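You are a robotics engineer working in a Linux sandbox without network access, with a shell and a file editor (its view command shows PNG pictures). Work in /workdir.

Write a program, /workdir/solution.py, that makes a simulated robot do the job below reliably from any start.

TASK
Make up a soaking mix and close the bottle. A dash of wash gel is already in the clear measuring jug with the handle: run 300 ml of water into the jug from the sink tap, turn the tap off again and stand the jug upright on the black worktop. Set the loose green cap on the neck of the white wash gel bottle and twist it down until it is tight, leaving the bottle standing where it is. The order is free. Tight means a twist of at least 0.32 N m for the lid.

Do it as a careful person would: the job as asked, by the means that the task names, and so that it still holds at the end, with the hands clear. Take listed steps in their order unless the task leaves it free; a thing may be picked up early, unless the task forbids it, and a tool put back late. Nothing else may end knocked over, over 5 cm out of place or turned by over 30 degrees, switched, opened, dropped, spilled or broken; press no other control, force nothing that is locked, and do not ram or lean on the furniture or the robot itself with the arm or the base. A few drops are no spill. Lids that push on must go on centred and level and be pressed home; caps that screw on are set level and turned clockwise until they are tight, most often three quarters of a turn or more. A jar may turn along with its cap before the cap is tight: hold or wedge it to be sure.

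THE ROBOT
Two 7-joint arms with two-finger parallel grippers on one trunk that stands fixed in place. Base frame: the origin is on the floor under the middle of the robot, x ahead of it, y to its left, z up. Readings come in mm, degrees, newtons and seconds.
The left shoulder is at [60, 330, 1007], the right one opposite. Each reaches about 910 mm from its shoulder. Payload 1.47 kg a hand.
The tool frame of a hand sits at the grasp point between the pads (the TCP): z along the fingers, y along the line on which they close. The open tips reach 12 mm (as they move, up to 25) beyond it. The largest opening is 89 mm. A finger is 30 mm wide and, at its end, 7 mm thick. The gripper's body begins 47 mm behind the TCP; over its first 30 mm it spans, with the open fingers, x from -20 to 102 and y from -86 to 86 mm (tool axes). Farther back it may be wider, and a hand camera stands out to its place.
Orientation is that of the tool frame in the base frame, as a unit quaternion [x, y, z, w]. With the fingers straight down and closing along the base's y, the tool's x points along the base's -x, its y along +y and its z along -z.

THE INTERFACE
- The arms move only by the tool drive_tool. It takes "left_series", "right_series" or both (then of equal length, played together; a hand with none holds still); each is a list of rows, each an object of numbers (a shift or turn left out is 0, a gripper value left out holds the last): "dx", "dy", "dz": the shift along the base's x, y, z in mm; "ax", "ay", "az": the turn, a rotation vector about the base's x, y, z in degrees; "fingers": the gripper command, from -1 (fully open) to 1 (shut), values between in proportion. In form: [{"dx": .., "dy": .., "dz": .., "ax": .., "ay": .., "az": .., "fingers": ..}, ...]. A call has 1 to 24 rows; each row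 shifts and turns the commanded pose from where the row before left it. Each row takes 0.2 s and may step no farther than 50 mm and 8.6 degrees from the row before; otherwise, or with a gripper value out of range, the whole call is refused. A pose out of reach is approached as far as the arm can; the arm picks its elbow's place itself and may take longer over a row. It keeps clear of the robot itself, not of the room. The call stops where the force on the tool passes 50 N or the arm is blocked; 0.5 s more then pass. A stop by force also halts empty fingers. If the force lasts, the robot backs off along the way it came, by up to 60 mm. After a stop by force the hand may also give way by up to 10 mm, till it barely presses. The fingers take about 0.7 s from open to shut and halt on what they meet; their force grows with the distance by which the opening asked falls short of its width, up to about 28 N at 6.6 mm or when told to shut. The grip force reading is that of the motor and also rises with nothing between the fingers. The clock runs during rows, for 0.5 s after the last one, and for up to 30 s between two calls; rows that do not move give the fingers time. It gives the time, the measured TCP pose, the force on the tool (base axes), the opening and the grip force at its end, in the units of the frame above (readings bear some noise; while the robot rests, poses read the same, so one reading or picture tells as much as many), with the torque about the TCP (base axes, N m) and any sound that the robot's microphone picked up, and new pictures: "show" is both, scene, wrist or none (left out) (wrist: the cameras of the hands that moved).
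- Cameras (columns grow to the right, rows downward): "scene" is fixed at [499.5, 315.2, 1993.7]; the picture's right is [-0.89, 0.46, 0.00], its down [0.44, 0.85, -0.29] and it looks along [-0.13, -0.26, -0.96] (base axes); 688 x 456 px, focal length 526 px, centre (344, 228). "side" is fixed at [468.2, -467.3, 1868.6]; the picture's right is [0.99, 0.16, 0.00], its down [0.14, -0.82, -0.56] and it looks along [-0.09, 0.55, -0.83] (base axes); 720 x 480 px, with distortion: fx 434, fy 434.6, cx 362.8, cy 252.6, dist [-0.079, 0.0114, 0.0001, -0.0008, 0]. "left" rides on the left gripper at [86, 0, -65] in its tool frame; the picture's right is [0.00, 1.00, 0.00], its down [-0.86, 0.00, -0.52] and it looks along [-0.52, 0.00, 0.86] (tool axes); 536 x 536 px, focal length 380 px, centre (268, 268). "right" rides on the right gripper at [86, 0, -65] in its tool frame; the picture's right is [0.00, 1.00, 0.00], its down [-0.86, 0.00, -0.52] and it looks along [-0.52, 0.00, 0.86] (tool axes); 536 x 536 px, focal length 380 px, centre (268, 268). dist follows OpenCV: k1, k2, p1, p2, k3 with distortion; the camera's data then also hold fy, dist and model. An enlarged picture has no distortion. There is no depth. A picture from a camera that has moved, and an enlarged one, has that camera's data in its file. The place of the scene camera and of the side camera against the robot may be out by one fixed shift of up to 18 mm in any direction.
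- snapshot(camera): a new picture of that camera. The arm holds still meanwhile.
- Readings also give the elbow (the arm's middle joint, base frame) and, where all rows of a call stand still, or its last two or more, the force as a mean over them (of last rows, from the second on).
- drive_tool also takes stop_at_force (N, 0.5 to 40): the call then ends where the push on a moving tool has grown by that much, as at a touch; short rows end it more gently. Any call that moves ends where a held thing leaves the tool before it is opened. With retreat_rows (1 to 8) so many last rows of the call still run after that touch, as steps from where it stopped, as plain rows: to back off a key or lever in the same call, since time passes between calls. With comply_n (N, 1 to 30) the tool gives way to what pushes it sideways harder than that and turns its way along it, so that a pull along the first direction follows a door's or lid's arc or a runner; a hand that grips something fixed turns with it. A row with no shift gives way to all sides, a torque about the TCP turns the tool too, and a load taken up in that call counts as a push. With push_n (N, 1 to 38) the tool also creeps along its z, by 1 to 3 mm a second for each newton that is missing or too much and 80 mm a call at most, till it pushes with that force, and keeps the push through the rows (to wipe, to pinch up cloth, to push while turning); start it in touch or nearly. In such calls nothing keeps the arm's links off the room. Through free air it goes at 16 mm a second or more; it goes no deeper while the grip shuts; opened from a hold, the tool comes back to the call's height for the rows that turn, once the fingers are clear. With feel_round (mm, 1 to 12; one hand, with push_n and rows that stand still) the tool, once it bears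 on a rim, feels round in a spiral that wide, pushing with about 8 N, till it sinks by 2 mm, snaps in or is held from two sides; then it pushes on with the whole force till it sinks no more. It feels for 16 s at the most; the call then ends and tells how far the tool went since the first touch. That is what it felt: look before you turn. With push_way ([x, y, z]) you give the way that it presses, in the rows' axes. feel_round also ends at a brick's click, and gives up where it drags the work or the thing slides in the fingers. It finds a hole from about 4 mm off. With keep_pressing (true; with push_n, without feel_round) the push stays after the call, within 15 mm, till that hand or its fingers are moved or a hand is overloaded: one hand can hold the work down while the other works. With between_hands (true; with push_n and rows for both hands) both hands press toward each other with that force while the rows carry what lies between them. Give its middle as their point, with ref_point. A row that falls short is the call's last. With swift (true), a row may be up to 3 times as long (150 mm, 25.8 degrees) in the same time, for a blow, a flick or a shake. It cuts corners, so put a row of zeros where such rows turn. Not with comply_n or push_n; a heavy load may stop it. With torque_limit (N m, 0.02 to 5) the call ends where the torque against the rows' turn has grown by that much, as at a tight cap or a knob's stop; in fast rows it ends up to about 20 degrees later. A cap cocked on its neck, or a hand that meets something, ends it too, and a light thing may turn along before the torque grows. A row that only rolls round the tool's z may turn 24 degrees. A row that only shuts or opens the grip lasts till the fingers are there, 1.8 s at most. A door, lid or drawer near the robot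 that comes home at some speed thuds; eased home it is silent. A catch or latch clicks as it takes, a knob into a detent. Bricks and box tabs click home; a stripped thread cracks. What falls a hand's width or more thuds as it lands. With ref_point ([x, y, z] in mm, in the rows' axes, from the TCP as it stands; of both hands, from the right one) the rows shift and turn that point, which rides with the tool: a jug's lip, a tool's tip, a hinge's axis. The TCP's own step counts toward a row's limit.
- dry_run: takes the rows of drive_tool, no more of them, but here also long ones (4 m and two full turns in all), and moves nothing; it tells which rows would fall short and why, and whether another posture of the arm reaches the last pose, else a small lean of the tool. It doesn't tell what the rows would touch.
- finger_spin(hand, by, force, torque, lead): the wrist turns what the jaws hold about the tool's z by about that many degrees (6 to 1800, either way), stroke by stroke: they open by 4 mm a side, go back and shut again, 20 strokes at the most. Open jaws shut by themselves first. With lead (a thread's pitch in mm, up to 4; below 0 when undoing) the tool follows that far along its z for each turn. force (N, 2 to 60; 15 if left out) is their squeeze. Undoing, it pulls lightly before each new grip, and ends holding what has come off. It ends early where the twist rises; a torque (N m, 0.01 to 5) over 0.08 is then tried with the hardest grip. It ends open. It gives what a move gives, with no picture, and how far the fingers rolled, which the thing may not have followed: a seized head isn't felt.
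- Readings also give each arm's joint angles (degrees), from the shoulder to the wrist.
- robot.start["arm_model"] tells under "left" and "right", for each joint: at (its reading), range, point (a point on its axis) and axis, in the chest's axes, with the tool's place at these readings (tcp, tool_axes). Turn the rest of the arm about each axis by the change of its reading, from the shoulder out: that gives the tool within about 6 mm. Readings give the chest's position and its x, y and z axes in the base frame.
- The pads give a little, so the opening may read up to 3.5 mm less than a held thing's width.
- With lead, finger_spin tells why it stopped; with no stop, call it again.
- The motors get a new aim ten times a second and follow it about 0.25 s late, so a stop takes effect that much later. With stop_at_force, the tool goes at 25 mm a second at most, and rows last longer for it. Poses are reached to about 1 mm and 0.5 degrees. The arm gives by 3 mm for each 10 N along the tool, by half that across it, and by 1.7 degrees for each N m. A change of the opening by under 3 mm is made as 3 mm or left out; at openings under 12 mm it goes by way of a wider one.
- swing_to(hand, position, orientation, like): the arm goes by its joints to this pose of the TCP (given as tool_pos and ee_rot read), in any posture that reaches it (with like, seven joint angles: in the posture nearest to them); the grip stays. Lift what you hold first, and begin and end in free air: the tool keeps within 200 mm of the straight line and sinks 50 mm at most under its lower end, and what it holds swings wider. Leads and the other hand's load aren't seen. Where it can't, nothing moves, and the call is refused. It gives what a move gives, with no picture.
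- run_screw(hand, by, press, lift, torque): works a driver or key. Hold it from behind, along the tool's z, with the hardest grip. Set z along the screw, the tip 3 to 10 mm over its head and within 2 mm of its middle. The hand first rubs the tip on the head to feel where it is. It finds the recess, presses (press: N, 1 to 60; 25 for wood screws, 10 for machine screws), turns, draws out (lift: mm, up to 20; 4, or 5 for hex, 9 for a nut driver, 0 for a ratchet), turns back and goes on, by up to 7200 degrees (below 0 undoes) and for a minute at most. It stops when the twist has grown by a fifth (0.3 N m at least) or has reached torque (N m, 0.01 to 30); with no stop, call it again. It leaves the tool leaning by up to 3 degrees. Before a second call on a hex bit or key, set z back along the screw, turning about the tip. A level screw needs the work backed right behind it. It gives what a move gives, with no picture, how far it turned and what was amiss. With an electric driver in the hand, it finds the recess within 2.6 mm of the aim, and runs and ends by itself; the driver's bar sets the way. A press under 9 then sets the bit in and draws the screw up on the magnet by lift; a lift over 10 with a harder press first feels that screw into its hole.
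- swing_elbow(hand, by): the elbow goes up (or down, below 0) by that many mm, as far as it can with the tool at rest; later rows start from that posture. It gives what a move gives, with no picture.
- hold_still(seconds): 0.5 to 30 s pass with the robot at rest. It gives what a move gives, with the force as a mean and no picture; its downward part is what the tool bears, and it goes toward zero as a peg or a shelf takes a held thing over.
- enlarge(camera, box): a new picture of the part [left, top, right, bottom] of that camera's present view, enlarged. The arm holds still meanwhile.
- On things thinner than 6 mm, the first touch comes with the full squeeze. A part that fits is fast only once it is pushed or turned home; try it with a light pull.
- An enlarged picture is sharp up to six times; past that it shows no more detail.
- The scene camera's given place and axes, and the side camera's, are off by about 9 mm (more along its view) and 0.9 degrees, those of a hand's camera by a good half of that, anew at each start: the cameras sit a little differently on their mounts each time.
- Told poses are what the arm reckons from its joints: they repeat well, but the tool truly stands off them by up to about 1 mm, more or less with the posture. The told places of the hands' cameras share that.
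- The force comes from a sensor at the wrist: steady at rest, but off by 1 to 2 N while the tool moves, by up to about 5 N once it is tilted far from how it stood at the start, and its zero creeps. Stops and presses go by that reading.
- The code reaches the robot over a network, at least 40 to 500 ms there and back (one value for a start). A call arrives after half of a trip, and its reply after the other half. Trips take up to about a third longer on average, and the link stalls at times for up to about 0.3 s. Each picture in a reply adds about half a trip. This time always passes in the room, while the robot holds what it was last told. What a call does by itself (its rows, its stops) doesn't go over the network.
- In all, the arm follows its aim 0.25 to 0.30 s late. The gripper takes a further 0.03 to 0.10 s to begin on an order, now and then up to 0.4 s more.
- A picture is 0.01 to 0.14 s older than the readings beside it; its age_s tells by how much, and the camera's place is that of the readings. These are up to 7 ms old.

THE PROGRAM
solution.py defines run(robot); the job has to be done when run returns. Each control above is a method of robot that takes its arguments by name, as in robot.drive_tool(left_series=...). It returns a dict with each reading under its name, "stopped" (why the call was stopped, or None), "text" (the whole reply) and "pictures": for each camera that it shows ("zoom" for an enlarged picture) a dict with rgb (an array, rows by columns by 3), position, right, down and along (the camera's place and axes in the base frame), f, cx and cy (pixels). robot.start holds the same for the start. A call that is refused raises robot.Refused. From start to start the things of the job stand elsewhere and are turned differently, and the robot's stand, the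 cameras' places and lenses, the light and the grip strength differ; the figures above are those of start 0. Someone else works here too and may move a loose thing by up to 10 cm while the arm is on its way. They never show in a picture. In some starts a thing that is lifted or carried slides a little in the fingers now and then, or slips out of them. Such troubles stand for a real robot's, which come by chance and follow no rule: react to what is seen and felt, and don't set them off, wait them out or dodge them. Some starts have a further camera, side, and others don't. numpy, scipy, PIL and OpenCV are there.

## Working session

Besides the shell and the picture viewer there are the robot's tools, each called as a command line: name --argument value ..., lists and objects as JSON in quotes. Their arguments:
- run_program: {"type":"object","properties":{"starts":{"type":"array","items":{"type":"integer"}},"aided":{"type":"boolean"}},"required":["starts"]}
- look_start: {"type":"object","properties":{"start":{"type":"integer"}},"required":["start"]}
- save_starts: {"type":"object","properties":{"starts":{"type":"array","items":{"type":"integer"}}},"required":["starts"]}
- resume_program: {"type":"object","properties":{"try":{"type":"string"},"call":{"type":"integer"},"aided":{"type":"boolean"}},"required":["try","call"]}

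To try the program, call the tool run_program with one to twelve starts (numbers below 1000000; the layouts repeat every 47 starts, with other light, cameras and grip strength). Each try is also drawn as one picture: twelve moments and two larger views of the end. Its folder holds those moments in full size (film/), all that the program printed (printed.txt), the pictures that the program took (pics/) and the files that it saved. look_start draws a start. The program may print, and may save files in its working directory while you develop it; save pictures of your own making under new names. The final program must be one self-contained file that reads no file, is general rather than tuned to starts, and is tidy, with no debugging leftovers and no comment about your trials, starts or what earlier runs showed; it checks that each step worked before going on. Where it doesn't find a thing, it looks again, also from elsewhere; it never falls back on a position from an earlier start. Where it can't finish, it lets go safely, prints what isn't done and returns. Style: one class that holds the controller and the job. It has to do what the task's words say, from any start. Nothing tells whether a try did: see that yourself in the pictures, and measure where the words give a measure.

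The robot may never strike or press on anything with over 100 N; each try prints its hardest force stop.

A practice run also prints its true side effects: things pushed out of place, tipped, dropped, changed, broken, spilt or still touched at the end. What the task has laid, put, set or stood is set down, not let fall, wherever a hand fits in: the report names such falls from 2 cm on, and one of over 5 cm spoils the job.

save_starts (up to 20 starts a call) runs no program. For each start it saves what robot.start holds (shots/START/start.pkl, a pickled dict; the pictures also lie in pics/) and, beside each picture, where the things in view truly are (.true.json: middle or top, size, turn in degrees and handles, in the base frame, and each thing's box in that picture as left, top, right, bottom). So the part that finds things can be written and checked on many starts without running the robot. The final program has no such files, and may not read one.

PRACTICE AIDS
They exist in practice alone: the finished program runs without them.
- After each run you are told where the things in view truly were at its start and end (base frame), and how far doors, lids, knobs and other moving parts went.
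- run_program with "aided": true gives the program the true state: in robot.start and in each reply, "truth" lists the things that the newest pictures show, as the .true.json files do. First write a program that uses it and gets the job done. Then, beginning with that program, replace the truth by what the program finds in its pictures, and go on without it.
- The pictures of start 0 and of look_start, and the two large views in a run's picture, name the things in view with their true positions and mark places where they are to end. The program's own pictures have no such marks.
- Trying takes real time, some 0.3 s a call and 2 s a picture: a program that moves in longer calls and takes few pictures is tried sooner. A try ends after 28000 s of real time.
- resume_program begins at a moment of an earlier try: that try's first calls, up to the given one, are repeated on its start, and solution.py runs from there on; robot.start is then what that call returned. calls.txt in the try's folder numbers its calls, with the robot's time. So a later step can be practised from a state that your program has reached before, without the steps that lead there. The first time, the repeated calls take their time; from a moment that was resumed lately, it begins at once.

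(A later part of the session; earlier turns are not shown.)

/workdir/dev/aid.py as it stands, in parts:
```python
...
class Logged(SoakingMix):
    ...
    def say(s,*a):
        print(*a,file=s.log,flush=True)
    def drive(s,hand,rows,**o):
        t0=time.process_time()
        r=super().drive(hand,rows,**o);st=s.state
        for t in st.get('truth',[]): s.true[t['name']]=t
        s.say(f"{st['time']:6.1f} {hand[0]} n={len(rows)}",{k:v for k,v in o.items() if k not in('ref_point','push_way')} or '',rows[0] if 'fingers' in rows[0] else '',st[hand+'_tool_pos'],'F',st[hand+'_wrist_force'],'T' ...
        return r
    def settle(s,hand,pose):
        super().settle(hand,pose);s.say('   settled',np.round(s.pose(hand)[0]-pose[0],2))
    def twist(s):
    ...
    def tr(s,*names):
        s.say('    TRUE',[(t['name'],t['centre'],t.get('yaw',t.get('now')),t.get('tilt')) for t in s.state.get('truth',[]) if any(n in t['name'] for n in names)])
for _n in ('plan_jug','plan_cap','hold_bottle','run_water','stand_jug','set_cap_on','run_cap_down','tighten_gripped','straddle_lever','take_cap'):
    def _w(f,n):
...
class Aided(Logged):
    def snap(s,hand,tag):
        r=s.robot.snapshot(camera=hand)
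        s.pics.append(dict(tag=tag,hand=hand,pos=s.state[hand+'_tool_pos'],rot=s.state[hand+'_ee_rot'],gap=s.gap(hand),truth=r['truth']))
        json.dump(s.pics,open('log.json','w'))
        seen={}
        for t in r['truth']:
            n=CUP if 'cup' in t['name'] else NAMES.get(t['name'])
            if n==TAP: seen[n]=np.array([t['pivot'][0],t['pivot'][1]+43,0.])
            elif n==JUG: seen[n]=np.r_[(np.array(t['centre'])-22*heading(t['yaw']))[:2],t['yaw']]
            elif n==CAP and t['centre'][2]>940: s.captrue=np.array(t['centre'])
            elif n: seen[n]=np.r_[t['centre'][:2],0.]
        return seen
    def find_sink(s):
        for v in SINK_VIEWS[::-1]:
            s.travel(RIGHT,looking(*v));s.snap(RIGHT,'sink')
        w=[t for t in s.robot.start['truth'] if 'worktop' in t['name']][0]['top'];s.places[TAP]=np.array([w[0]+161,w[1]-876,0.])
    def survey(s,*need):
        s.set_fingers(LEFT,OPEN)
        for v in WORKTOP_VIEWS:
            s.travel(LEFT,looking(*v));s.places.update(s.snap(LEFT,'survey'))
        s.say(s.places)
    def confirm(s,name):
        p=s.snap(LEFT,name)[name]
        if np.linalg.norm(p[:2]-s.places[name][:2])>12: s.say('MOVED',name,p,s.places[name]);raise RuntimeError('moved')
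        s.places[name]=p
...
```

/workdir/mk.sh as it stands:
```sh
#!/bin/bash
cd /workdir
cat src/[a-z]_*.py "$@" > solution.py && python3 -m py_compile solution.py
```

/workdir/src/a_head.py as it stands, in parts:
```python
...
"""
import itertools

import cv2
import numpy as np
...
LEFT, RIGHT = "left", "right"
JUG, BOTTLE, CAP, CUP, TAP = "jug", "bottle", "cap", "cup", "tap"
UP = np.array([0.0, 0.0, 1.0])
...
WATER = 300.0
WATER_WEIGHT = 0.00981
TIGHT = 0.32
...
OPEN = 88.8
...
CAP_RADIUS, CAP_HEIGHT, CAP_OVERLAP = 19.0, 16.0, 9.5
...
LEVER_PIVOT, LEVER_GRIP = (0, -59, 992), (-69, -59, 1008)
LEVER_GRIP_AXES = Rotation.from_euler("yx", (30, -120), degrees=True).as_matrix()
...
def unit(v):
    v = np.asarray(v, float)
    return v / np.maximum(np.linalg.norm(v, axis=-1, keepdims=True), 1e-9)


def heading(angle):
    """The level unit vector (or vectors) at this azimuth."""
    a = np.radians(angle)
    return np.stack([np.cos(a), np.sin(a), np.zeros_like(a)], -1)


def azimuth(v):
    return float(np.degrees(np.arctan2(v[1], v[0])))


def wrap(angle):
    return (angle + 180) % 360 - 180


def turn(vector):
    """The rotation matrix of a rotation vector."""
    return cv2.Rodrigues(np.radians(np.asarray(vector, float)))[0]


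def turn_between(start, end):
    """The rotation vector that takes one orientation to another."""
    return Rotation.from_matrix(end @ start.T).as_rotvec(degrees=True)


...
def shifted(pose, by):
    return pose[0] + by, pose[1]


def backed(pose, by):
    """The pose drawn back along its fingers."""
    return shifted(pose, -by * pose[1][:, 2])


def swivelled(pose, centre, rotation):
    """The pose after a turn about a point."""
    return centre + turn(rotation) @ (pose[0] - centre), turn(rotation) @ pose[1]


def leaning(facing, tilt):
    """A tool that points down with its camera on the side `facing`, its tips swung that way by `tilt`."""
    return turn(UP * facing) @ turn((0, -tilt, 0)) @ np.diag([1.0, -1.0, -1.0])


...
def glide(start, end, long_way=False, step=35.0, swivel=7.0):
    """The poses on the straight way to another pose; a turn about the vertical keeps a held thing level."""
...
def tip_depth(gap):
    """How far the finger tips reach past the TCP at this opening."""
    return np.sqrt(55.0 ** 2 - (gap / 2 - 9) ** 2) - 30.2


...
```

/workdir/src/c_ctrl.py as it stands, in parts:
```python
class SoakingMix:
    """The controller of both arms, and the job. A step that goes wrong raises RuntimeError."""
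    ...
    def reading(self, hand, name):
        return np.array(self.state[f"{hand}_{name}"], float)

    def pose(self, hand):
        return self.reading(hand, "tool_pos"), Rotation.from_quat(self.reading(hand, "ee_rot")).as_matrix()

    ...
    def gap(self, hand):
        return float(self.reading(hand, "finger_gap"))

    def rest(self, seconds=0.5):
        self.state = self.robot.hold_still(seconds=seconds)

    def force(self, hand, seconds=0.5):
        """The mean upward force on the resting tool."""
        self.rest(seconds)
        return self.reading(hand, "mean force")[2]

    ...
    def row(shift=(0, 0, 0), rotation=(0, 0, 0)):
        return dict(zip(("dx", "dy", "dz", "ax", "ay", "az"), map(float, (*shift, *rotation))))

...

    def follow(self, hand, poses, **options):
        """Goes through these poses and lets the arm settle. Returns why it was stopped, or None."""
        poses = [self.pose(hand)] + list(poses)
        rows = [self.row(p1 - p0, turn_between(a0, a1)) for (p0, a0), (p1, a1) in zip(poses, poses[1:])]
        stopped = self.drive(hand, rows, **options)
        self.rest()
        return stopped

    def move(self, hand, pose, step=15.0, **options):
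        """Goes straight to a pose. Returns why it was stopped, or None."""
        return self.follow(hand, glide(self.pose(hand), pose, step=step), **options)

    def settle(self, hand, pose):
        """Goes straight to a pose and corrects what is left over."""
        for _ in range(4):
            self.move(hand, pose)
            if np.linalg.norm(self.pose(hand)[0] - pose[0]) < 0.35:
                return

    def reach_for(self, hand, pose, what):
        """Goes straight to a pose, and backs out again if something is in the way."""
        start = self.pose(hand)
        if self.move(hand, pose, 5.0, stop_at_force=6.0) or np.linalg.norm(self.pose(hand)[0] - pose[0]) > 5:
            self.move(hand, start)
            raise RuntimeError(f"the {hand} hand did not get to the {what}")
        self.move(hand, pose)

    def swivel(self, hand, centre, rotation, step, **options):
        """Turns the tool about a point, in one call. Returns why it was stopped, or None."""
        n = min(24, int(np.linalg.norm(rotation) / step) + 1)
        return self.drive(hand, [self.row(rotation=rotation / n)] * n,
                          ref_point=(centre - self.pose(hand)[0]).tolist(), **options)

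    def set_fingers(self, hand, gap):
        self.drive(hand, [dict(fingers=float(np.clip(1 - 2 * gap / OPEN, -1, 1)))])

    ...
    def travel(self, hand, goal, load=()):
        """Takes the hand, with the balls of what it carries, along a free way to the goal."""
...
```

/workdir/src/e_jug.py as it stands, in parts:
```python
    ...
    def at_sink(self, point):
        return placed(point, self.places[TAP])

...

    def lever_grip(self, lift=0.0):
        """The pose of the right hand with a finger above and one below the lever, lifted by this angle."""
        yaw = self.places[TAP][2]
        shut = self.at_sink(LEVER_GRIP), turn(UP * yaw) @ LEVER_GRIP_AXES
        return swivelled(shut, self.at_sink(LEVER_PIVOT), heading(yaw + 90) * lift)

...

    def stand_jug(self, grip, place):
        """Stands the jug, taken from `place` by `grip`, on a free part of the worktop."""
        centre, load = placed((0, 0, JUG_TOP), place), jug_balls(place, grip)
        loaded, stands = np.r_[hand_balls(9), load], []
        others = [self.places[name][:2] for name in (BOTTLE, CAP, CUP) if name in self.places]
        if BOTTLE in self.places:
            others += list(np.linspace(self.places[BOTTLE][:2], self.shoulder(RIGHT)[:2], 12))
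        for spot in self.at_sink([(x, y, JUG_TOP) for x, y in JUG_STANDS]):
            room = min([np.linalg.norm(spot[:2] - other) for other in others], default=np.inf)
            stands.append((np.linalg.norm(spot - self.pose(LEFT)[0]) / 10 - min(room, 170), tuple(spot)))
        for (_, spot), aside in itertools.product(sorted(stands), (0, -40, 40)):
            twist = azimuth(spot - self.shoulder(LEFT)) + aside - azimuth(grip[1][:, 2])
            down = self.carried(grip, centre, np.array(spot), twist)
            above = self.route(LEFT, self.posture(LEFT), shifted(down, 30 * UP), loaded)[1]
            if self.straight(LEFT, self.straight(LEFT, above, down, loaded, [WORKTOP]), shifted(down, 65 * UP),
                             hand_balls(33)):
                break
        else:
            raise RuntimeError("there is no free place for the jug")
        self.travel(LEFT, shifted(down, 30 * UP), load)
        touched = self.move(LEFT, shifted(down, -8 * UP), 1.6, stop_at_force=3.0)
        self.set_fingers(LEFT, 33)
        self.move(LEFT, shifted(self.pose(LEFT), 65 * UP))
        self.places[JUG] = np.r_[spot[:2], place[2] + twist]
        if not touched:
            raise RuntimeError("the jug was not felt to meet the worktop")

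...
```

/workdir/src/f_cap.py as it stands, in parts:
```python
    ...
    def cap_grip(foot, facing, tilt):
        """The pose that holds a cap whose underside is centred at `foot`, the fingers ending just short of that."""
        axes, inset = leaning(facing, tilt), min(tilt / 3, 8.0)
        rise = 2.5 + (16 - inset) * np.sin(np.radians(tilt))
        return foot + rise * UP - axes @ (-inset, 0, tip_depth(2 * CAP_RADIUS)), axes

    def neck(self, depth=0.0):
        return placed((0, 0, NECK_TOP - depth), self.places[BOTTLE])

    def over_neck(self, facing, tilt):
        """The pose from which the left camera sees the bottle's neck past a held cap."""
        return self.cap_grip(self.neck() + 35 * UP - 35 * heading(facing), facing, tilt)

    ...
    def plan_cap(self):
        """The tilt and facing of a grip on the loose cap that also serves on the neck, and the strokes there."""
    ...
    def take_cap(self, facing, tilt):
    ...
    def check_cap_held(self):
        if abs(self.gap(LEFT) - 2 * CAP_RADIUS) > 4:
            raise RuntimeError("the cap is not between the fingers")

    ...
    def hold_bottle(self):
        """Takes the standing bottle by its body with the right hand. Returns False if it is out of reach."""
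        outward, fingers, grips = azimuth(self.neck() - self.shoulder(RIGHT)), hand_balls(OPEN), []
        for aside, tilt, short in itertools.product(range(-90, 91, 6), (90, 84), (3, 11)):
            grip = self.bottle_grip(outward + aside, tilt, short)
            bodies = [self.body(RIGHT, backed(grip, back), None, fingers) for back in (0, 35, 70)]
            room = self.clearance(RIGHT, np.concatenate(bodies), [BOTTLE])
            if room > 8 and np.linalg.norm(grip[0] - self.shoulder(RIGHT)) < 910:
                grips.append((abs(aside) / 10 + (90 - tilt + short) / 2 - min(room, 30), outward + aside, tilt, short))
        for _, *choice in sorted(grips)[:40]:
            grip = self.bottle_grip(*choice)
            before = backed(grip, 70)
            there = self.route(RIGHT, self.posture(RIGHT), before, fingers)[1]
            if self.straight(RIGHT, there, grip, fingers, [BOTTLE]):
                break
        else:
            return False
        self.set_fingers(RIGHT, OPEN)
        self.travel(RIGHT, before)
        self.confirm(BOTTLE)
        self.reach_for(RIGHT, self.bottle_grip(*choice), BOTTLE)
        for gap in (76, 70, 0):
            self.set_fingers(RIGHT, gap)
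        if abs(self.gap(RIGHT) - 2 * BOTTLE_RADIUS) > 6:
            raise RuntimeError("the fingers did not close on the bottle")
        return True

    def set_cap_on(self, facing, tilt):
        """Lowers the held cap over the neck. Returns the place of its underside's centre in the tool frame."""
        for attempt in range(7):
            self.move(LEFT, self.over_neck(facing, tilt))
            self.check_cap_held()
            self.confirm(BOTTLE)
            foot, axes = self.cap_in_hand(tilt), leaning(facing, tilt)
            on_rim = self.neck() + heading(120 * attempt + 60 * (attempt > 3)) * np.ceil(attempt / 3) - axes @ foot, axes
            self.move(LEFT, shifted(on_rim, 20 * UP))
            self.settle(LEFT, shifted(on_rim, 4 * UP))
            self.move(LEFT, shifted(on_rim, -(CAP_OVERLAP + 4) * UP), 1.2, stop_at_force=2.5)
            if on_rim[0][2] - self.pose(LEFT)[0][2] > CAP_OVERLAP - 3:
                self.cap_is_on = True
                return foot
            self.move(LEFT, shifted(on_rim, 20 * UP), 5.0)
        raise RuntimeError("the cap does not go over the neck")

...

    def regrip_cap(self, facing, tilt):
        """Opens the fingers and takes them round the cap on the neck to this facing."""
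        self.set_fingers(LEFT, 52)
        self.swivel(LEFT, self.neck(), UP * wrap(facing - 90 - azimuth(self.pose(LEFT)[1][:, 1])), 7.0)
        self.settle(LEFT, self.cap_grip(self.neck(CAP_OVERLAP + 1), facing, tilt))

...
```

```bash
cd /workdir; grep -A60 ">> run_cap_down" runs/015_start0/log.txt | cut -c1-150 | sed -n 1,27p;  grep -A20 ">> run_cap_down" runs/015_start6/log.txt | cut -c1-170; grep -A70 ">> run_water" runs/015_start0/log.txt | grep -v "^>>" | cut -c1-110 | sed -n 20,42p
```

```text
>> run_cap_down
 226.6 l n=23 {'push_n': 5.0, 'torque_limit': 0.09}  [402.6, 339.0, 1133.8] F [-1.8, 1.3, 5.3] T [0.26, -0.28, 0.04] g 37.7 27.6 q [11, -26, -9, 114, 
 228.0 l n=1  {'fingers': -0.1711711711711712} [402.3, 338.9, 1133.8] F [-0.3, 0.1, -0.2] T [-0.03, -0.04, 0.0] g 51.7 0.0 q [11, -26, -9, 114, -4, 90
 231.6 l n=15   [402.8, 341.4, 1130.4] F [-0.2, 0.1, -0.1] T [-0.02, -0.04, 0.01] g 51.7 0.1 q [-8, -25, 4, 114, 2, 90, 48]  
 232.3 l n=1   [402.1, 339.0, 1134.2] F [-0.4, 0.0, 0.0] T [0.0, -0.07, 0.01] g 51.7 0.0 q [-8, -25, 5, 113, 2, 92, 48]  
 234.2 l n=1   [402.5, 340.2, 1133.9] F [-0.3, 0.3, 0.3] T [-0.05, -0.05, 0.01] g 51.7 0.0 q [-8, -25, 5, 113, 2, 92, 48]  
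 236.0 l n=1   [402.5, 340.3, 1133.9] F [-0.2, 0.1, 0.3] T [-0.02, -0.04, 0.01] g 51.7 0.0 q [-8, -24, 4, 113, 2, 92, 48]  
 238.0 l n=1   [401.2, 339.7, 1134.2] F [-0.4, 0.0, 0.2] T [-0.01, -0.06, 0.01] g 51.7 0.1 q [-8, -25, 5, 114, 2, 91, 48]  
   settled [-0.8  -0.3   0.32]
 240.0 l n=1  {'fingers': 1.0} [401.4, 339.5, 1134.3] F [0.0, 0.0, 0.2] T [-0.03, -0.05, -0.01] g 37.7 28.3 q [-8, -25, 5, 114, 2, 91, 48]  
 248.0 l n=23 {'push_n': 5.0, 'torque_limit': 0.09}  [401.8, 340.6, 1133.2] F [-2.1, -1.0, 3.9] T [-0.02, 0.01, 0.04] g 37.7 28.2 q [11, -25, -9, 114,
 249.4 l n=1  {'fingers': -0.1711711711711712} [401.7, 340.3, 1133.1] F [-0.5, -0.1, -0.1] T [0.01, -0.08, 0.01] g 52.4 0.0 q [11, -25, -9, 114, -4, 9
 252.9 l n=15   [401.8, 340.6, 1130.5] F [-0.4, 0.2, 0.0] T [-0.03, -0.07, 0.01] g 52.4 0.0 q [-8, -25, 5, 114, 2, 91, 48]  
 253.7 l n=1   [401.2, 339.7, 1133.9] F [-0.4, 0.4, 0.0] T [-0.07, -0.06, 0.01] g 52.4 0.0 q [-8, -25, 5, 114, 2, 91, 48]  
 255.6 l n=1   [402.7, 339.7, 1133.9] F [-0.4, 0.2, 0.2] T [-0.04, -0.06, 0.0] g 52.4 0.1 q [-8, -24, 5, 113, 2, 92, 48]  
 257.4 l n=1   [402.0, 340.0, 1133.9] F [-0.4, -0.1, -0.6] T [0.0, -0.06, 0.01] g 52.4 0.0 q [-8, -25, 5, 113, 2, 91, 48]  
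   settled [0.   0.   0.32]
 260.1 l n=1  {'fingers': 1.0} [402.0, 340.0, 1134.2] F [-0.2, 0.2, 0.4] T [-0.02, -0.03, 0.01] g 37.7 27.6 q [-8, -25, 5, 113, 2, 91, 48]  
 264.3 l n=23 {'push_n': 5.0, 'torque_limit': 0.09}  [402.0, 339.8, 1133.7] F [-0.8, 0.2, 0.4] T [0.03, -0.02, -0.11] g 37.7 27.7 q [0, -25, -1, 113, 
<< run_cap_down None cpu 0.2 water 316.0
>> tighten_gripped
 265.2 l n=1  {'fingers': -0.1711711711711712} [402.1, 339.8, 1133.7] F [-0.2, -0.1, 0.1] T [0.0, -0.03, 0.01] g 52.4 0.2 q [0, -25, -1, 113, 0, 91, 5
 267.2 l n=7   [402.4, 339.5, 1133.7] F [-0.3, 0.1, 0.0] T [-0.02, -0.04, 0.01] g 52.4 0.0 q [-8, -25, 5, 113, 2, 91, 48]  
 268.0 l n=1   [402.0, 340.8, 1133.8] F [0.1, -0.1, 0.1] T [0.01, 0.02, 0.0] g 52.4 0.2 q [-9, -25, 5, 113, 2, 91, 47]  
 269.8 l n=1   [402.1, 339.2, 1133.8] F [-0.2, 0.1, 0.3] T [-0.03, -0.03, 0.01] g 52.4 0.0 q [-9, -24, 5, 113, 2, 92, 48]  
 271.8 l n=1   [401.5, 341.0, 1133.8] F [-0.4, -0.1, 0.1] T [0.01, -0.06, 0.01] g 52.4 0.0 q [-9, -25, 5, 114, 2, 91, 48]  
 273.6 l n=1   [403.0, 339.8, 1134.0] F [-0.5, 0.1, 0.0] T [-0.04, -0.08, 0.01] g 52.4 0.0 q [-8, -25, 5, 113, 2, 91, 48]  
>> run_cap_down
 209.6 l n=11 {'push_n': 14.0, 'torque_limit': 0.09}  [699.8, 411.8, 1136.3] F [1.1, 0.1, 12.7] T [0.14, -0.08, 0.04] g 37.3 23.7 q [13, 29, -38, 59, 26, 83, -33]  
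 211.0 l n=1  {'fingers': -0.1711711711711712} [699.9, 411.6, 1136.3] F [-0.5, 0.5, 0.2] T [-0.06, -0.07, -0.02] g 51.7 0.0 q [13, 29, -38, 59, 26, 83, -33]  
 213.9 l n=7   [700.0, 414.3, 1124.7] F [-0.6, 0.4, 0.1] T [-0.06, -0.08, -0.03] g 51.7 0.1 q [22, 32, -46, 60, 19, 82, 13]  
 214.7 l n=1   [697.8, 412.1, 1137.6] F [-0.8, 0.5, 0.2] T [-0.08, -0.09, -0.03] g 51.7 0.0 q [21, 32, -46, 57, 19, 84, 13]  
 216.6 l n=1   [697.6, 413.4, 1137.7] F [-0.7, 0.5, 0.1] T [-0.07, -0.09, -0.03] g 51.7 0.0 q [21, 32, -46, 57, 20, 84, 13]  
 218.6 l n=1   [698.0, 411.7, 1137.1] F [-0.7, 0.5, 0.7] T [-0.08, -0.09, -0.05] g 51.7 0.1 q [21, 33, -46, 56, 20, 85, 14]  
 220.5 l n=1   [698.0, 413.0, 1136.6] F [-0.7, 0.3, 0.3] T [-0.04, -0.09, -0.03] g 51.7 0.0 q [21, 32, -46, 57, 20, 84, 13]  
   settled [ 0.27  0.57 -0.51]
 223.1 l n=1  {'fingers': 1.0} [698.2, 412.5, 1136.7] F [-0.5, 0.1, 0.4] T [-0.08, -0.09, -0.03] g 37.6 24.1 q [21, 32, -46, 57, 20, 84, 13]  
 226.8 l n=11 {'push_n': 14.0, 'torque_limit': 0.09}  [697.4, 412.3, 1136.2] F [1.2, -0.7, 13.2] T [-0.15, -0.13, 0.01] g 37.6 23.9 q [12, 28, -35, 60, 24, 82, -33]  
 228.2 l n=1  {'fingers': -0.1711711711711712} [697.7, 412.1, 1136.1] F [-0.4, 0.4, 0.2] T [-0.06, -0.05, -0.02] g 51.7 0.1 q [12, 28, -35, 60, 24, 82, -33]  
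 230.2 l n=7   [699.1, 412.1, 1123.7] F [-0.8, 0.2, -0.2] T [-0.01, -0.11, -0.02] g 51.7 0.0 q [22, 30, -43, 62, 16, 80, 14]  
 231.3 l n=1   [697.3, 413.1, 1138.3] F [-0.6, 0.6, 0.5] T [-0.09, -0.06, -0.04] g 51.7 0.0 q [20, 32, -43, 57, 17, 84, 14]  
 233.3 l n=1   [697.4, 412.4, 1136.9] F [-0.6, 0.4, 0.4] T [-0.07, -0.07, -0.03] g 51.7 0.0 q [20, 31, -43, 57, 17, 84, 14]  
 235.1 l n=1   [698.5, 412.7, 1137.0] F [-0.8, 0.3, 0.2] T [-0.05, -0.09, -0.03] g 51.7 0.0 q [19, 32, -43, 57, 17, 84, 14]  
 237.0 l n=1   [697.4, 411.5, 1137.7] F [-0.8, 0.5, 0.4] T [-0.07, -0.1, -0.03] g 51.7 0.1 q [20, 31, -43, 58, 17, 83, 15]  
   settled [-0.13 -0.53  0.09]
 240.1 l n=1  {'fingers': 1.0} [697.8, 411.6, 1137.4] F [-0.6, 0.0, 0.5] T [-0.07, -0.11, -0.03] g 37.3 23.2 q [20, 31, -43, 58, 17, 83, 15]  
 243.8 l n=11 {'push_n': 14.0, 'torque_limit': 0.09}  [696.9, 412.0, 1136.7] F [1.3, -0.9, 13.3] T [-0.23, -0.09, 0.02] g 37.3 23.3 q [10, 27, -32, 60, 23, 82, -32]  
 245.2 l n=1  {'fingers': -0.1711711711711712} [696.7, 412.2, 1136.7] F [-0.6, 0.4, 0.4] T [-0.05, -0.08, -0.01] g 52.4 0.1 q [10, 27, -32, 60, 22, 82, -32]  
   force 90.0 -3.930 water 218.1
   force 91.1 -4.030 water 259.9
  92.1 r n=2   [672.4, -284.7, 1006.8] F [-6.3, 4.2, 2.2] T [-0.79, 0.94, -0.28] g 33.7 27.6 q [3, 15, -16, 11
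  94.5 r n=1  {'fingers': -0.39639639639639634} [672.4, -284.7, 1006.9] F [-0.6, 2.4, 2.8] T [-0.44, 0.15, -0.
  95.3 r n=1   [674.0, -286.9, 1008.8] F [-0.7, 2.4, 2.4] T [-0.38, 0.11, -0.19] g 61.9 0.0 q [2, 16, -16, 110
   force 98.9 -4.100 water 270.1
   force 101.4 -4.090 water 270.1
 103.4 r n=1  {'fingers': 1.0} [673.6, -286.9, 1008.5] F [-1.0, 2.3, 2.5] T [-0.52, 0.17, -0.19] g 34.3 28.0 q
 104.2 r n=1   [674.8, -286.7, 1015.1] F [1.3, 0.8, 0.1] T [-0.73, 0.1, -0.23] g 33.7 26.8 q [3, 16, -17, 107,
   force 106.3 -4.230 water 276.2
   force 107.3 -4.300 water 290.5
   force 108.4 -4.370 water 297.7
 109.3 r n=2   [672.3, -286.6, 1007.9] F [3.7, -1.8, 4.6] T [-0.6, 0.46, -0.39] g 33.7 25.1 q [3, 14, -16, 111
 112.8 r n=1  {'fingers': -0.39639639639639634} [672.6, -286.6, 1007.8] F [-1.1, 2.1, 2.8] T [-0.42, 0.12, -0.
 113.5 r n=1   [670.5, -282.0, 1004.0] F [-0.3, 2.8, 2.1] T [-0.39, 0.11, -0.18] g 61.9 0.0 q [3, 15, -16, 111
   force 117.1 -4.460 water 304.8
   force 119.7 -4.480 water 304.8
<< run_water None cpu 0.2 water 316.0
 120.5 r n=1  {'fingers': -0.39639639639639634} [670.6, -281.6, 1004.2] F [-0.7, 2.5, 2.3] T [-0.39, 0.08, -0.
 122.0 r n=5   [636.4, -337.3, 1038.6] F [-0.9, 2.3, 2.6] T [-0.41, 0.11, -0.22] g 61.9 0.0 q [-2, 9, -19, 113
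 125.5 r n=9   [547.4, -378.3, 1315.4] F [0.2, 2.4, 1.0] T [-0.26, 0.1, -0.2] g 61.9 0.1 q [-3, -19, -12, 99, 
 129.5 l n=8   [403.1, -183.9, 1064.3] F [0.4, 0.2, -4.5] T [-0.17, 0.21, -0.04] g 8.8 28.1 q [19, 3, 39, 115,
 133.6 l n=12   [702.1, 88.0, 1071.0] F [0.6, -0.5, -4.4] T [-0.18, 0.1, 0.01] g 8.8 28.4 q [3, 16, 20, 99, -1
```

```bash
cd /workdir; cat > /tmp/t.py <<'E'
def run(robot):
    j=Logged(robot);h=LEFT
    cmd=[j.pose(h)[0].copy(),j.pose(h)[1].copy()]
    def go(tag,rows,rest=False,**o):
        for r in rows:
            cmd[0]=cmd[0]+[r.get(k,0) for k in('dx','dy','dz')];cmd[1]=turn([r.get(k,0) for k in('ax','ay','az')])@cmd[1]
        SoakingMix.drive(j,h,rows,**o);e=j.pose(h)[0]-cmd[0];t=j.state['time']
        s=f"{t:6.1f} {tag:14s} {np.round(e,1)} {np.round(turn_between(cmd[1],j.pose(h)[1]),1)}"
        if rest: j.rest();s+=f" rest {np.round(j.pose(h)[0]-cmd[0],1)}"
        j.say(s)
    def to(goal,step=35,**k):
        P=[tuple(cmd)]+glide(tuple(cmd),goal,step=step,**k)
        return [j.row(p1-p0,turn_between(a0,a1)) for (p0,a0),(p1,a1) in zip(P,P[1:])]
    Z=[j.row()]
    A=(np.array([450.,340,1200]),leaning(50,0));B=(np.array([690.,410,1190]),leaning(25,15))
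    for G in(A,B):
        go('big',to(G),True)
        go('zero',Z);go('zero2',Z*2)
        go('tiny',[j.row((0,0,.02))]);go('tiny',[j.row((0,0,-.02))],True)
        go('x+1',[j.row((1,0,0))]);go('y+1',[j.row((0,1,0))]);go('x-.5',[j.row((-.5,0,0))]);go('y-.5',[j.row((0,-.5,0))])
        go('back30',to(shifted(G,np.array([-25.,-20,15])),15))
        go('fwd+zeros',to(G,15)+Z*3,True)
        go('down',[j.row((0,0,-1.2))]*12,True,stop_at_force=2.5)
        go('up',[j.row((0,0,7.2))]*2)
        go('turn',to(swivelled(G,G[0],-45*UP),swivel=7));go('turnback',to(G)+Z*2,True)
        go('slow',to(shifted(G,np.array([-6.,-4,0])),2));go('slow',to(G,2),True)
E
./mk.sh dev/aid.py /tmp/t.py
```

```text
(no output)
```

run_program --starts '[0]' --aided true

```text
start 0: the program ran to its end; ended at 57 s after 46 calls; force stops 0; side effects: none; picture: runs/016_start0/film.png
truly, at the start (base frame, mm): measuring jug middle [523.0, 69.0, 985.0], turned 83.0 degrees; black worktop top [580.0, 650.0, 920.0], turned -90.0 degrees; wash gel bottle middle [402.0, 340.0, 1019.0], turned 64.0 degrees
truly, at the end (base frame, mm): measuring jug middle [523.0, 69.0, 985.0], turned 83.0 degrees; black worktop top [580.0, 650.0, 920.0], turned -90.0 degrees; wash gel bottle middle [402.0, 340.0, 1019.0], turned 64.0 degrees; lid middle [520.0, 350.0, 928.0], turned -90.0 degrees; dosing cup middle [563.0, 200.0, 955.0], turned -90.0 degrees; navy iron plug middle [700.0, 210.0, 1606.0], turned -20.0 degrees
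```

```bash
cd /workdir; cat runs/016_start0/log.txt
```

```text
   3.8 big            [-71.8 -69.1  48.6] [ 0.1 -0.1 52.6] rest [-71.8 -69.1  48.6]
   5.6 zero           [-71.8 -69.1  48.6] [ 0.1 -0.1 52.6]
   6.6 zero2          [-71.8 -69.1  48.6] [ 0.1 -0.1 52.6]
   7.4 tiny           [-71.8 -69.1  48.6] [ 0.1 -0.1 52.6]
   8.2 tiny           [-71.8 -69.1  48.6] [ 0.1 -0.1 52.6] rest [-71.8 -69.1  48.6]
  10.8 x+1            [-71.5 -68.7  48.7] [ 0.1 -0.1 52.6]
  11.5 y+1            [-71.4 -68.7  48.8] [ 0.1 -0.1 52.6]
  12.3 x-.5           [-71.5 -68.   48.8] [ 0.1 -0.1 52.6]
  13.1 y-.5           [-72.  -68.7  48.6] [ 0.1 -0.1 52.6]
  14.3 back30         [-72.2 -68.2  48.8] [ 0.1 -0.1 52.6]
  16.1 fwd+zeros      [-71.7 -68.8  49.4] [ 0.1 -0.1 52.6] rest [-71.6 -68.8  49.4]
  20.1 down           [-71.8 -68.4  49.4] [ 0.1 -0.1 52.6] rest [-71.8 -68.4  49.5]
  22.1 up             [-71.4 -68.5  49.2] [ 0.1 -0.1 52.6]
  22.9 turn           [-71.4 -68.3  48.9] [ 0.  -0.1 97.6]
  25.3 turnback       [-71.3 -68.6  49.1] [ 0.2  0.1 97.7] rest [-71.3 -68.6  49. ]
  27.7 slow           [-72.  -68.6  48.8] [ 0.2  0.1 97.6]
  29.1 slow           [-72.4 -68.4  48.8] [ 0.2  0.1 97.6] rest [-72.5 -68.4  48.8]
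  31.6 big            [-201.6 -105.    54.5] [-19.8  -4.5 109.4] rest [-200.6 -105.6   54. ]
  33.4 zero           [-200.6 -105.6   54. ] [-19.6  -4.8 109.4]
  34.4 zero2          [-200.6 -105.6   54. ] [-19.6  -4.8 109.4]
  35.1 tiny           [-200.6 -105.6   54. ] [-19.6  -4.8 109.4]
  35.9 tiny           [-200.6 -105.6   54. ] [-19.6  -4.8 109.4] rest [-200.6 -105.6   54. ]
  37.8 x+1            [-200.7 -106.1   52.8] [-19.6  -4.8 109.5]
  38.7 y+1            [-200.9 -105.7   53.1] [-19.7  -4.2 109.5]
  39.5 x-.5           [-200.4 -105.7   53. ] [-19.6  -4.8 109.4]
  40.2 y-.5           [-201.4 -106.    53.9] [-19.6  -4.8 109.4]
  41.4 back30         [-201.  -105.3   53.8] [-19.7  -4.9 109.4]
  43.2 fwd+zeros      [-201.1 -105.5   53.9] [-19.5  -4.7 109.4] rest [-201.1 -105.5   53.9]
  47.2 down           [-201.  -105.4   53.9] [-19.5  -4.9 109.5] rest [-201.1 -105.6   54.1]
  49.3 up             [-201.1 -105.7   53.6] [-19.5  -4.7 109.4]
  50.0 turn           [-201.5 -105.8   53.2] [-23.4   4.2 153.4]
  52.4 turnback       [-201.2 -105.7   53.2] [-19.5 -13.7 153.5] rest [-201.2 -105.7   53.1]
  54.9 slow           [-201.6 -105.6   52.9] [-19.5 -13.7 153.4]
  56.3 slow           [-201.6 -105.8   52.6] [-19.5 -13.5 153.5] rest [-201.7 -105.9   52.6]
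```

```bash
cd /workdir; python3 - <<'E'
s=open('src/c_ctrl.py').read()
a=s.index('    def follow');b=s.index('    def swivel')
s=s[:a]+'''    def follow(self, hand, poses, **options):
        """Goes through these poses. Returns why it was stopped, or None."""
        poses = [self.pose(hand)] + list(poses)
        rows = [self.row(p1 - p0, turn_between(a0, a1)) for (p0, a0), (p1, a1) in zip(poses, poses[1:])]
        return self.drive(hand, rows, **options)

    def move(self, hand, pose, step=15.0, **options):
        """Goes straight to a pose. Returns why it was stopped, or None."""
        return self.follow(hand, glide(self.pose(hand), pose, step=step), **options)

    def settle(self, hand, pose, within):
        """Trims the tool's place. Each move lands with some scatter, so only a part of the miss is taken up."""
        for _ in range(5):
            miss = pose[0] - self.pose(hand)[0]
            if np.linalg.norm(miss) < within:
                return
            self.drive(hand, [self.row(miss - unit(miss) * min(np.linalg.norm(miss) / 2, 0.6))])

    def reach_for(self, hand, pose, what):
        """Goes straight to a pose, and backs out again if something is in the way."""
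        start = self.pose(hand)
        if self.move(hand, pose, 5.0, stop_at_force=6.0) or np.linalg.norm(self.pose(hand)[0] - pose[0]) > 5:
            self.move(hand, start)
            raise RuntimeError(f"the {hand} hand did not get to the {what}")
        self.settle(hand, pose, 1.0)

'''+s[b:]
open('src/c_ctrl.py','w').write(s)
s=open('src/a_head.py').read()
s=s.replace("import itertools\n","import itertools\nimport time\n")
open('src/a_head.py','w').write(s)
s=open('src/e_jug.py').read()
a=s.index('    def lever_grip');b=s.index('    def stand_jug')
s=s[:a]+'''    def lever_grip(self):
        """The pose of the right hand with one finger above the shut lever and one below it."""
        return self.at_sink(LEVER_GRIP), turn(UP * self.places[TAP][2]) @ LEVER_GRIP_AXES

    def straddle_lever(self):
        self.set_fingers(RIGHT, 62)
        self.travel(RIGHT, backed(self.lever_grip(), 70))
        self.reach_for(RIGHT, self.lever_grip(), "lever")

    def lift_lever(self, angle):
        return self.swivel(RIGHT, self.at_sink(LEVER_PIVOT), heading(self.places[TAP][2] + 90) * angle, 5.0)

    def pour(self, empty):
        """Opens the tap to a gentle flow, follows the jug's weight, and shuts the tap just in time."""
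        wanted, lift, flow, weighed = np.clip((WATER - self.water) / 6, 2, 12), 0.0, 0.0, []
        try:
            while True:
                if not lift or len(weighed) > 1 and flow < 0.6 * wanted and WATER - self.water > 5 * wanted:
                    change = (wanted - max(flow, 0)) / 2.5 + (0 if lift else 3.5)
                    lift, weighed = lift + change, []
                    if self.lift_lever(change) or lift > 25:
                        raise RuntimeError("no water gets into the jug")
                self.water = (empty - self.force(LEFT)) / WATER_WEIGHT
                weighed.append((self.state["time"], self.water))
                if self.gap(LEFT) < 2:
                    raise RuntimeError("the jug slipped from the fingers")
                if len(weighed) > 1:
                    flow = np.polyfit(*np.transpose(weighed[-8:]), 1)[0]
                    cycle = weighed[-1][0] - weighed[-2][0]
                    left = (WATER - self.water) / max(flow, 0.5) - cycle - 0.4
                    if left < cycle + 0.3:
                        time.sleep(max(left, 0))
                        return
        finally:
            self.lift_lever(-lift - 4)

    def run_water(self):
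        """Works the tap till the jug in the left hand has gained the water's weight, and leaves it shut."""
        empty = self.force(LEFT, 1.5) + self.water * WATER_WEIGHT
        self.set_fingers(RIGHT, 0)
        if not 24 < self.gap(RIGHT) < 46:
            raise RuntimeError("the fingers did not close on the lever")
        self.pour(empty)
        self.set_fingers(RIGHT, 62)
        first, self.water = ((empty - self.force(LEFT, 1.5)) / WATER_WEIGHT for _ in range(2))

'''+s[b:]
open('src/e_jug.py','w').write(s)
s=open('src/f_cap.py').read()
s=s.replace('''            self.move(LEFT, shifted(on_rim, 20 * UP))
            self.settle(LEFT, shifted(on_rim, 4 * UP))
''','''            self.follow(LEFT, glide(self.pose(LEFT), shifted(on_rim, 20 * UP), step=15.0)
                        + [shifted(on_rim, height * UP) for height in (13, 8, 5, 4, 4)])
            self.settle(LEFT, shifted(on_rim, 4 * UP), 0.5)
''')
s=s.replace('''        for gap in (76, 70, 0):
            self.set_fingers(RIGHT, gap)
''','''        self.set_fingers(RIGHT, 72)
        self.set_fingers(RIGHT, 0)
''')
a=s.index('    def regrip_cap')
s=s[:a]+'''    def bear_down(self, force):
        """Lowers the left hand in steps till it pushes with about this force. Returns how far its aim went."""
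        depth = 0.0
        for _ in range(10):
            missing = force - self.reading(LEFT, "wrist_force")[2]
            if missing < 1.5:
                break
            step = min(missing / 5, 4.0)
            depth += step
            if self.drive(LEFT, [self.row(-UP * step / 2)] * 2):
                return 0.0
        return depth

    def regrip_cap(self, facing, tilt):
        """Opens the fingers and takes them round the cap on the neck to this facing."""
        self.set_fingers(LEFT, 52)
        self.swivel(LEFT, self.neck(), UP * wrap(facing - 90 - azimuth(self.pose(LEFT)[1][:, 1])), 8.0)
        self.settle(LEFT, self.cap_grip(self.neck(CAP_OVERLAP + 1), facing, tilt), 1.0)

    def run_cap_down(self, facing, tilt, stroke, push):
        """Turns the gripped cap clockwise, stroke by stroke, till it meets its seat."""
        for _ in range(int(450 / stroke)):
            depth = self.bear_down(push)
            if self.swivel(LEFT, self.neck(), -UP * stroke, 4.5, torque_limit=0.09):
                return
            if depth > 1:
                self.drive(LEFT, [self.row(UP * (depth - 1))])
            self.regrip_cap(facing, tilt)
            self.set_fingers(LEFT, 0)
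            self.check_cap_held()

    def tighten_gripped(self, facing, tilt):
        """Tightens the cap of the held bottle in small steps. Returns the twist that it took."""
        self.regrip_cap(facing, tilt)
        slack = self.twist()
        self.set_fingers(LEFT, 0)
        self.check_cap_held()
        for _ in range(12):
            self.swivel(LEFT, self.neck(), -UP * 3.5, 4.0)
            twist = self.twist()
            if twist - slack > 1.4 * TIGHT:
                break
        self.set_fingers(LEFT, 52)
        return twist - self.twist()

    def tighten_pressed(self, facing, tilt, stroke, gap):
        """Turns the cap with the finger tips on its top, pressing so that the worktop holds the bottle."""
        self.set_fingers(LEFT, 52)
        self.move(LEFT, shifted(self.pose(LEFT), 30 * UP))
        self.set_fingers(LEFT, gap)
        self.confirm(BOTTLE)
        axes = leaning(facing, tilt)
        on_top = self.neck(CAP_OVERLAP + 2.5 - CAP_HEIGHT) - axes @ (-15 if tilt else 0, 0, tip_depth(gap)), axes
        self.move(LEFT, shifted(on_top, 4 * UP))
        self.settle(LEFT, shifted(on_top, 4 * UP), 0.6)
        self.twist()
        depth = self.bear_down(45)
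        for _ in range(int(stroke / 7)):
            self.swivel(LEFT, self.neck(), -UP * 7, 3.0)
            twist = self.twist()
        self.drive(LEFT, [self.row(UP * depth / 4)] * 4)
        return twist - self.twist()

    def close_bottle(self):
        self.survey(BOTTLE, CAP)
        tilt, pick_facing, (facing, stroke) = self.plan_cap()
        self.take_cap(pick_facing, tilt)
        self.travel(LEFT, self.over_neck(facing, tilt))
        self.confirm(BOTTLE)
        held = self.hold_bottle()
        self.set_cap_on(facing, tilt)
        self.run_cap_down(facing, tilt, stroke, 4.0 if held else 13.0)
        if held:
            self.tighten_gripped(facing, tilt)
        else:
            self.tighten_pressed(facing, tilt, min(stroke, 50), 26 if tilt else 16)
        self.move(LEFT, shifted(self.pose(LEFT), 40 * UP))
        if held:
            self.set_fingers(RIGHT, OPEN)
            self.move(RIGHT, backed(self.pose(RIGHT), 70))
        self.confirm(BOTTLE)
'''
open('src/f_cap.py','w').write(s)
s=open('dev/aid.py').read()
s=s.replace("'tighten_gripped',","'tighten_gripped','tighten_pressed',")
s=s.replace('''    def settle(s,hand,pose):
        super().settle(hand,pose)''','''    def settle(s,hand,pose,w):
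        super().settle(hand,pose,w)''')
s=s.replace('''s.snap(RIGHT,'sink')
        w=[t for t in s.robot.start['truth'] if 'worktop' in t['name']][0]['top'];s.places[TAP]=np.array([w[0]+161,w[1]-876,0.])''','''s.places.update(s.snap(RIGHT,'sink'))''')
s=s.replace('''            elif n==JUG:''','''            elif 'soap bar' in t['name']: seen[TAP]=np.array([t['centre'][0]-14,t['centre'][1]+159,0.])
            elif n==JUG:''')
s=s.replace("        seen={}\n","        seen={};s.state['truth']=r['truth'];s.tr('lid','bottle','jug','tap')\n")
open('dev/aid.py','w').write(s)
E
cat > /tmp/t.py <<'E'
def run(robot):
    j=Aided(robot)
    j.find_sink()
    j.close_bottle()
E
./mk.sh dev/aid.py /tmp/t.py
```

```text
(no output)
```

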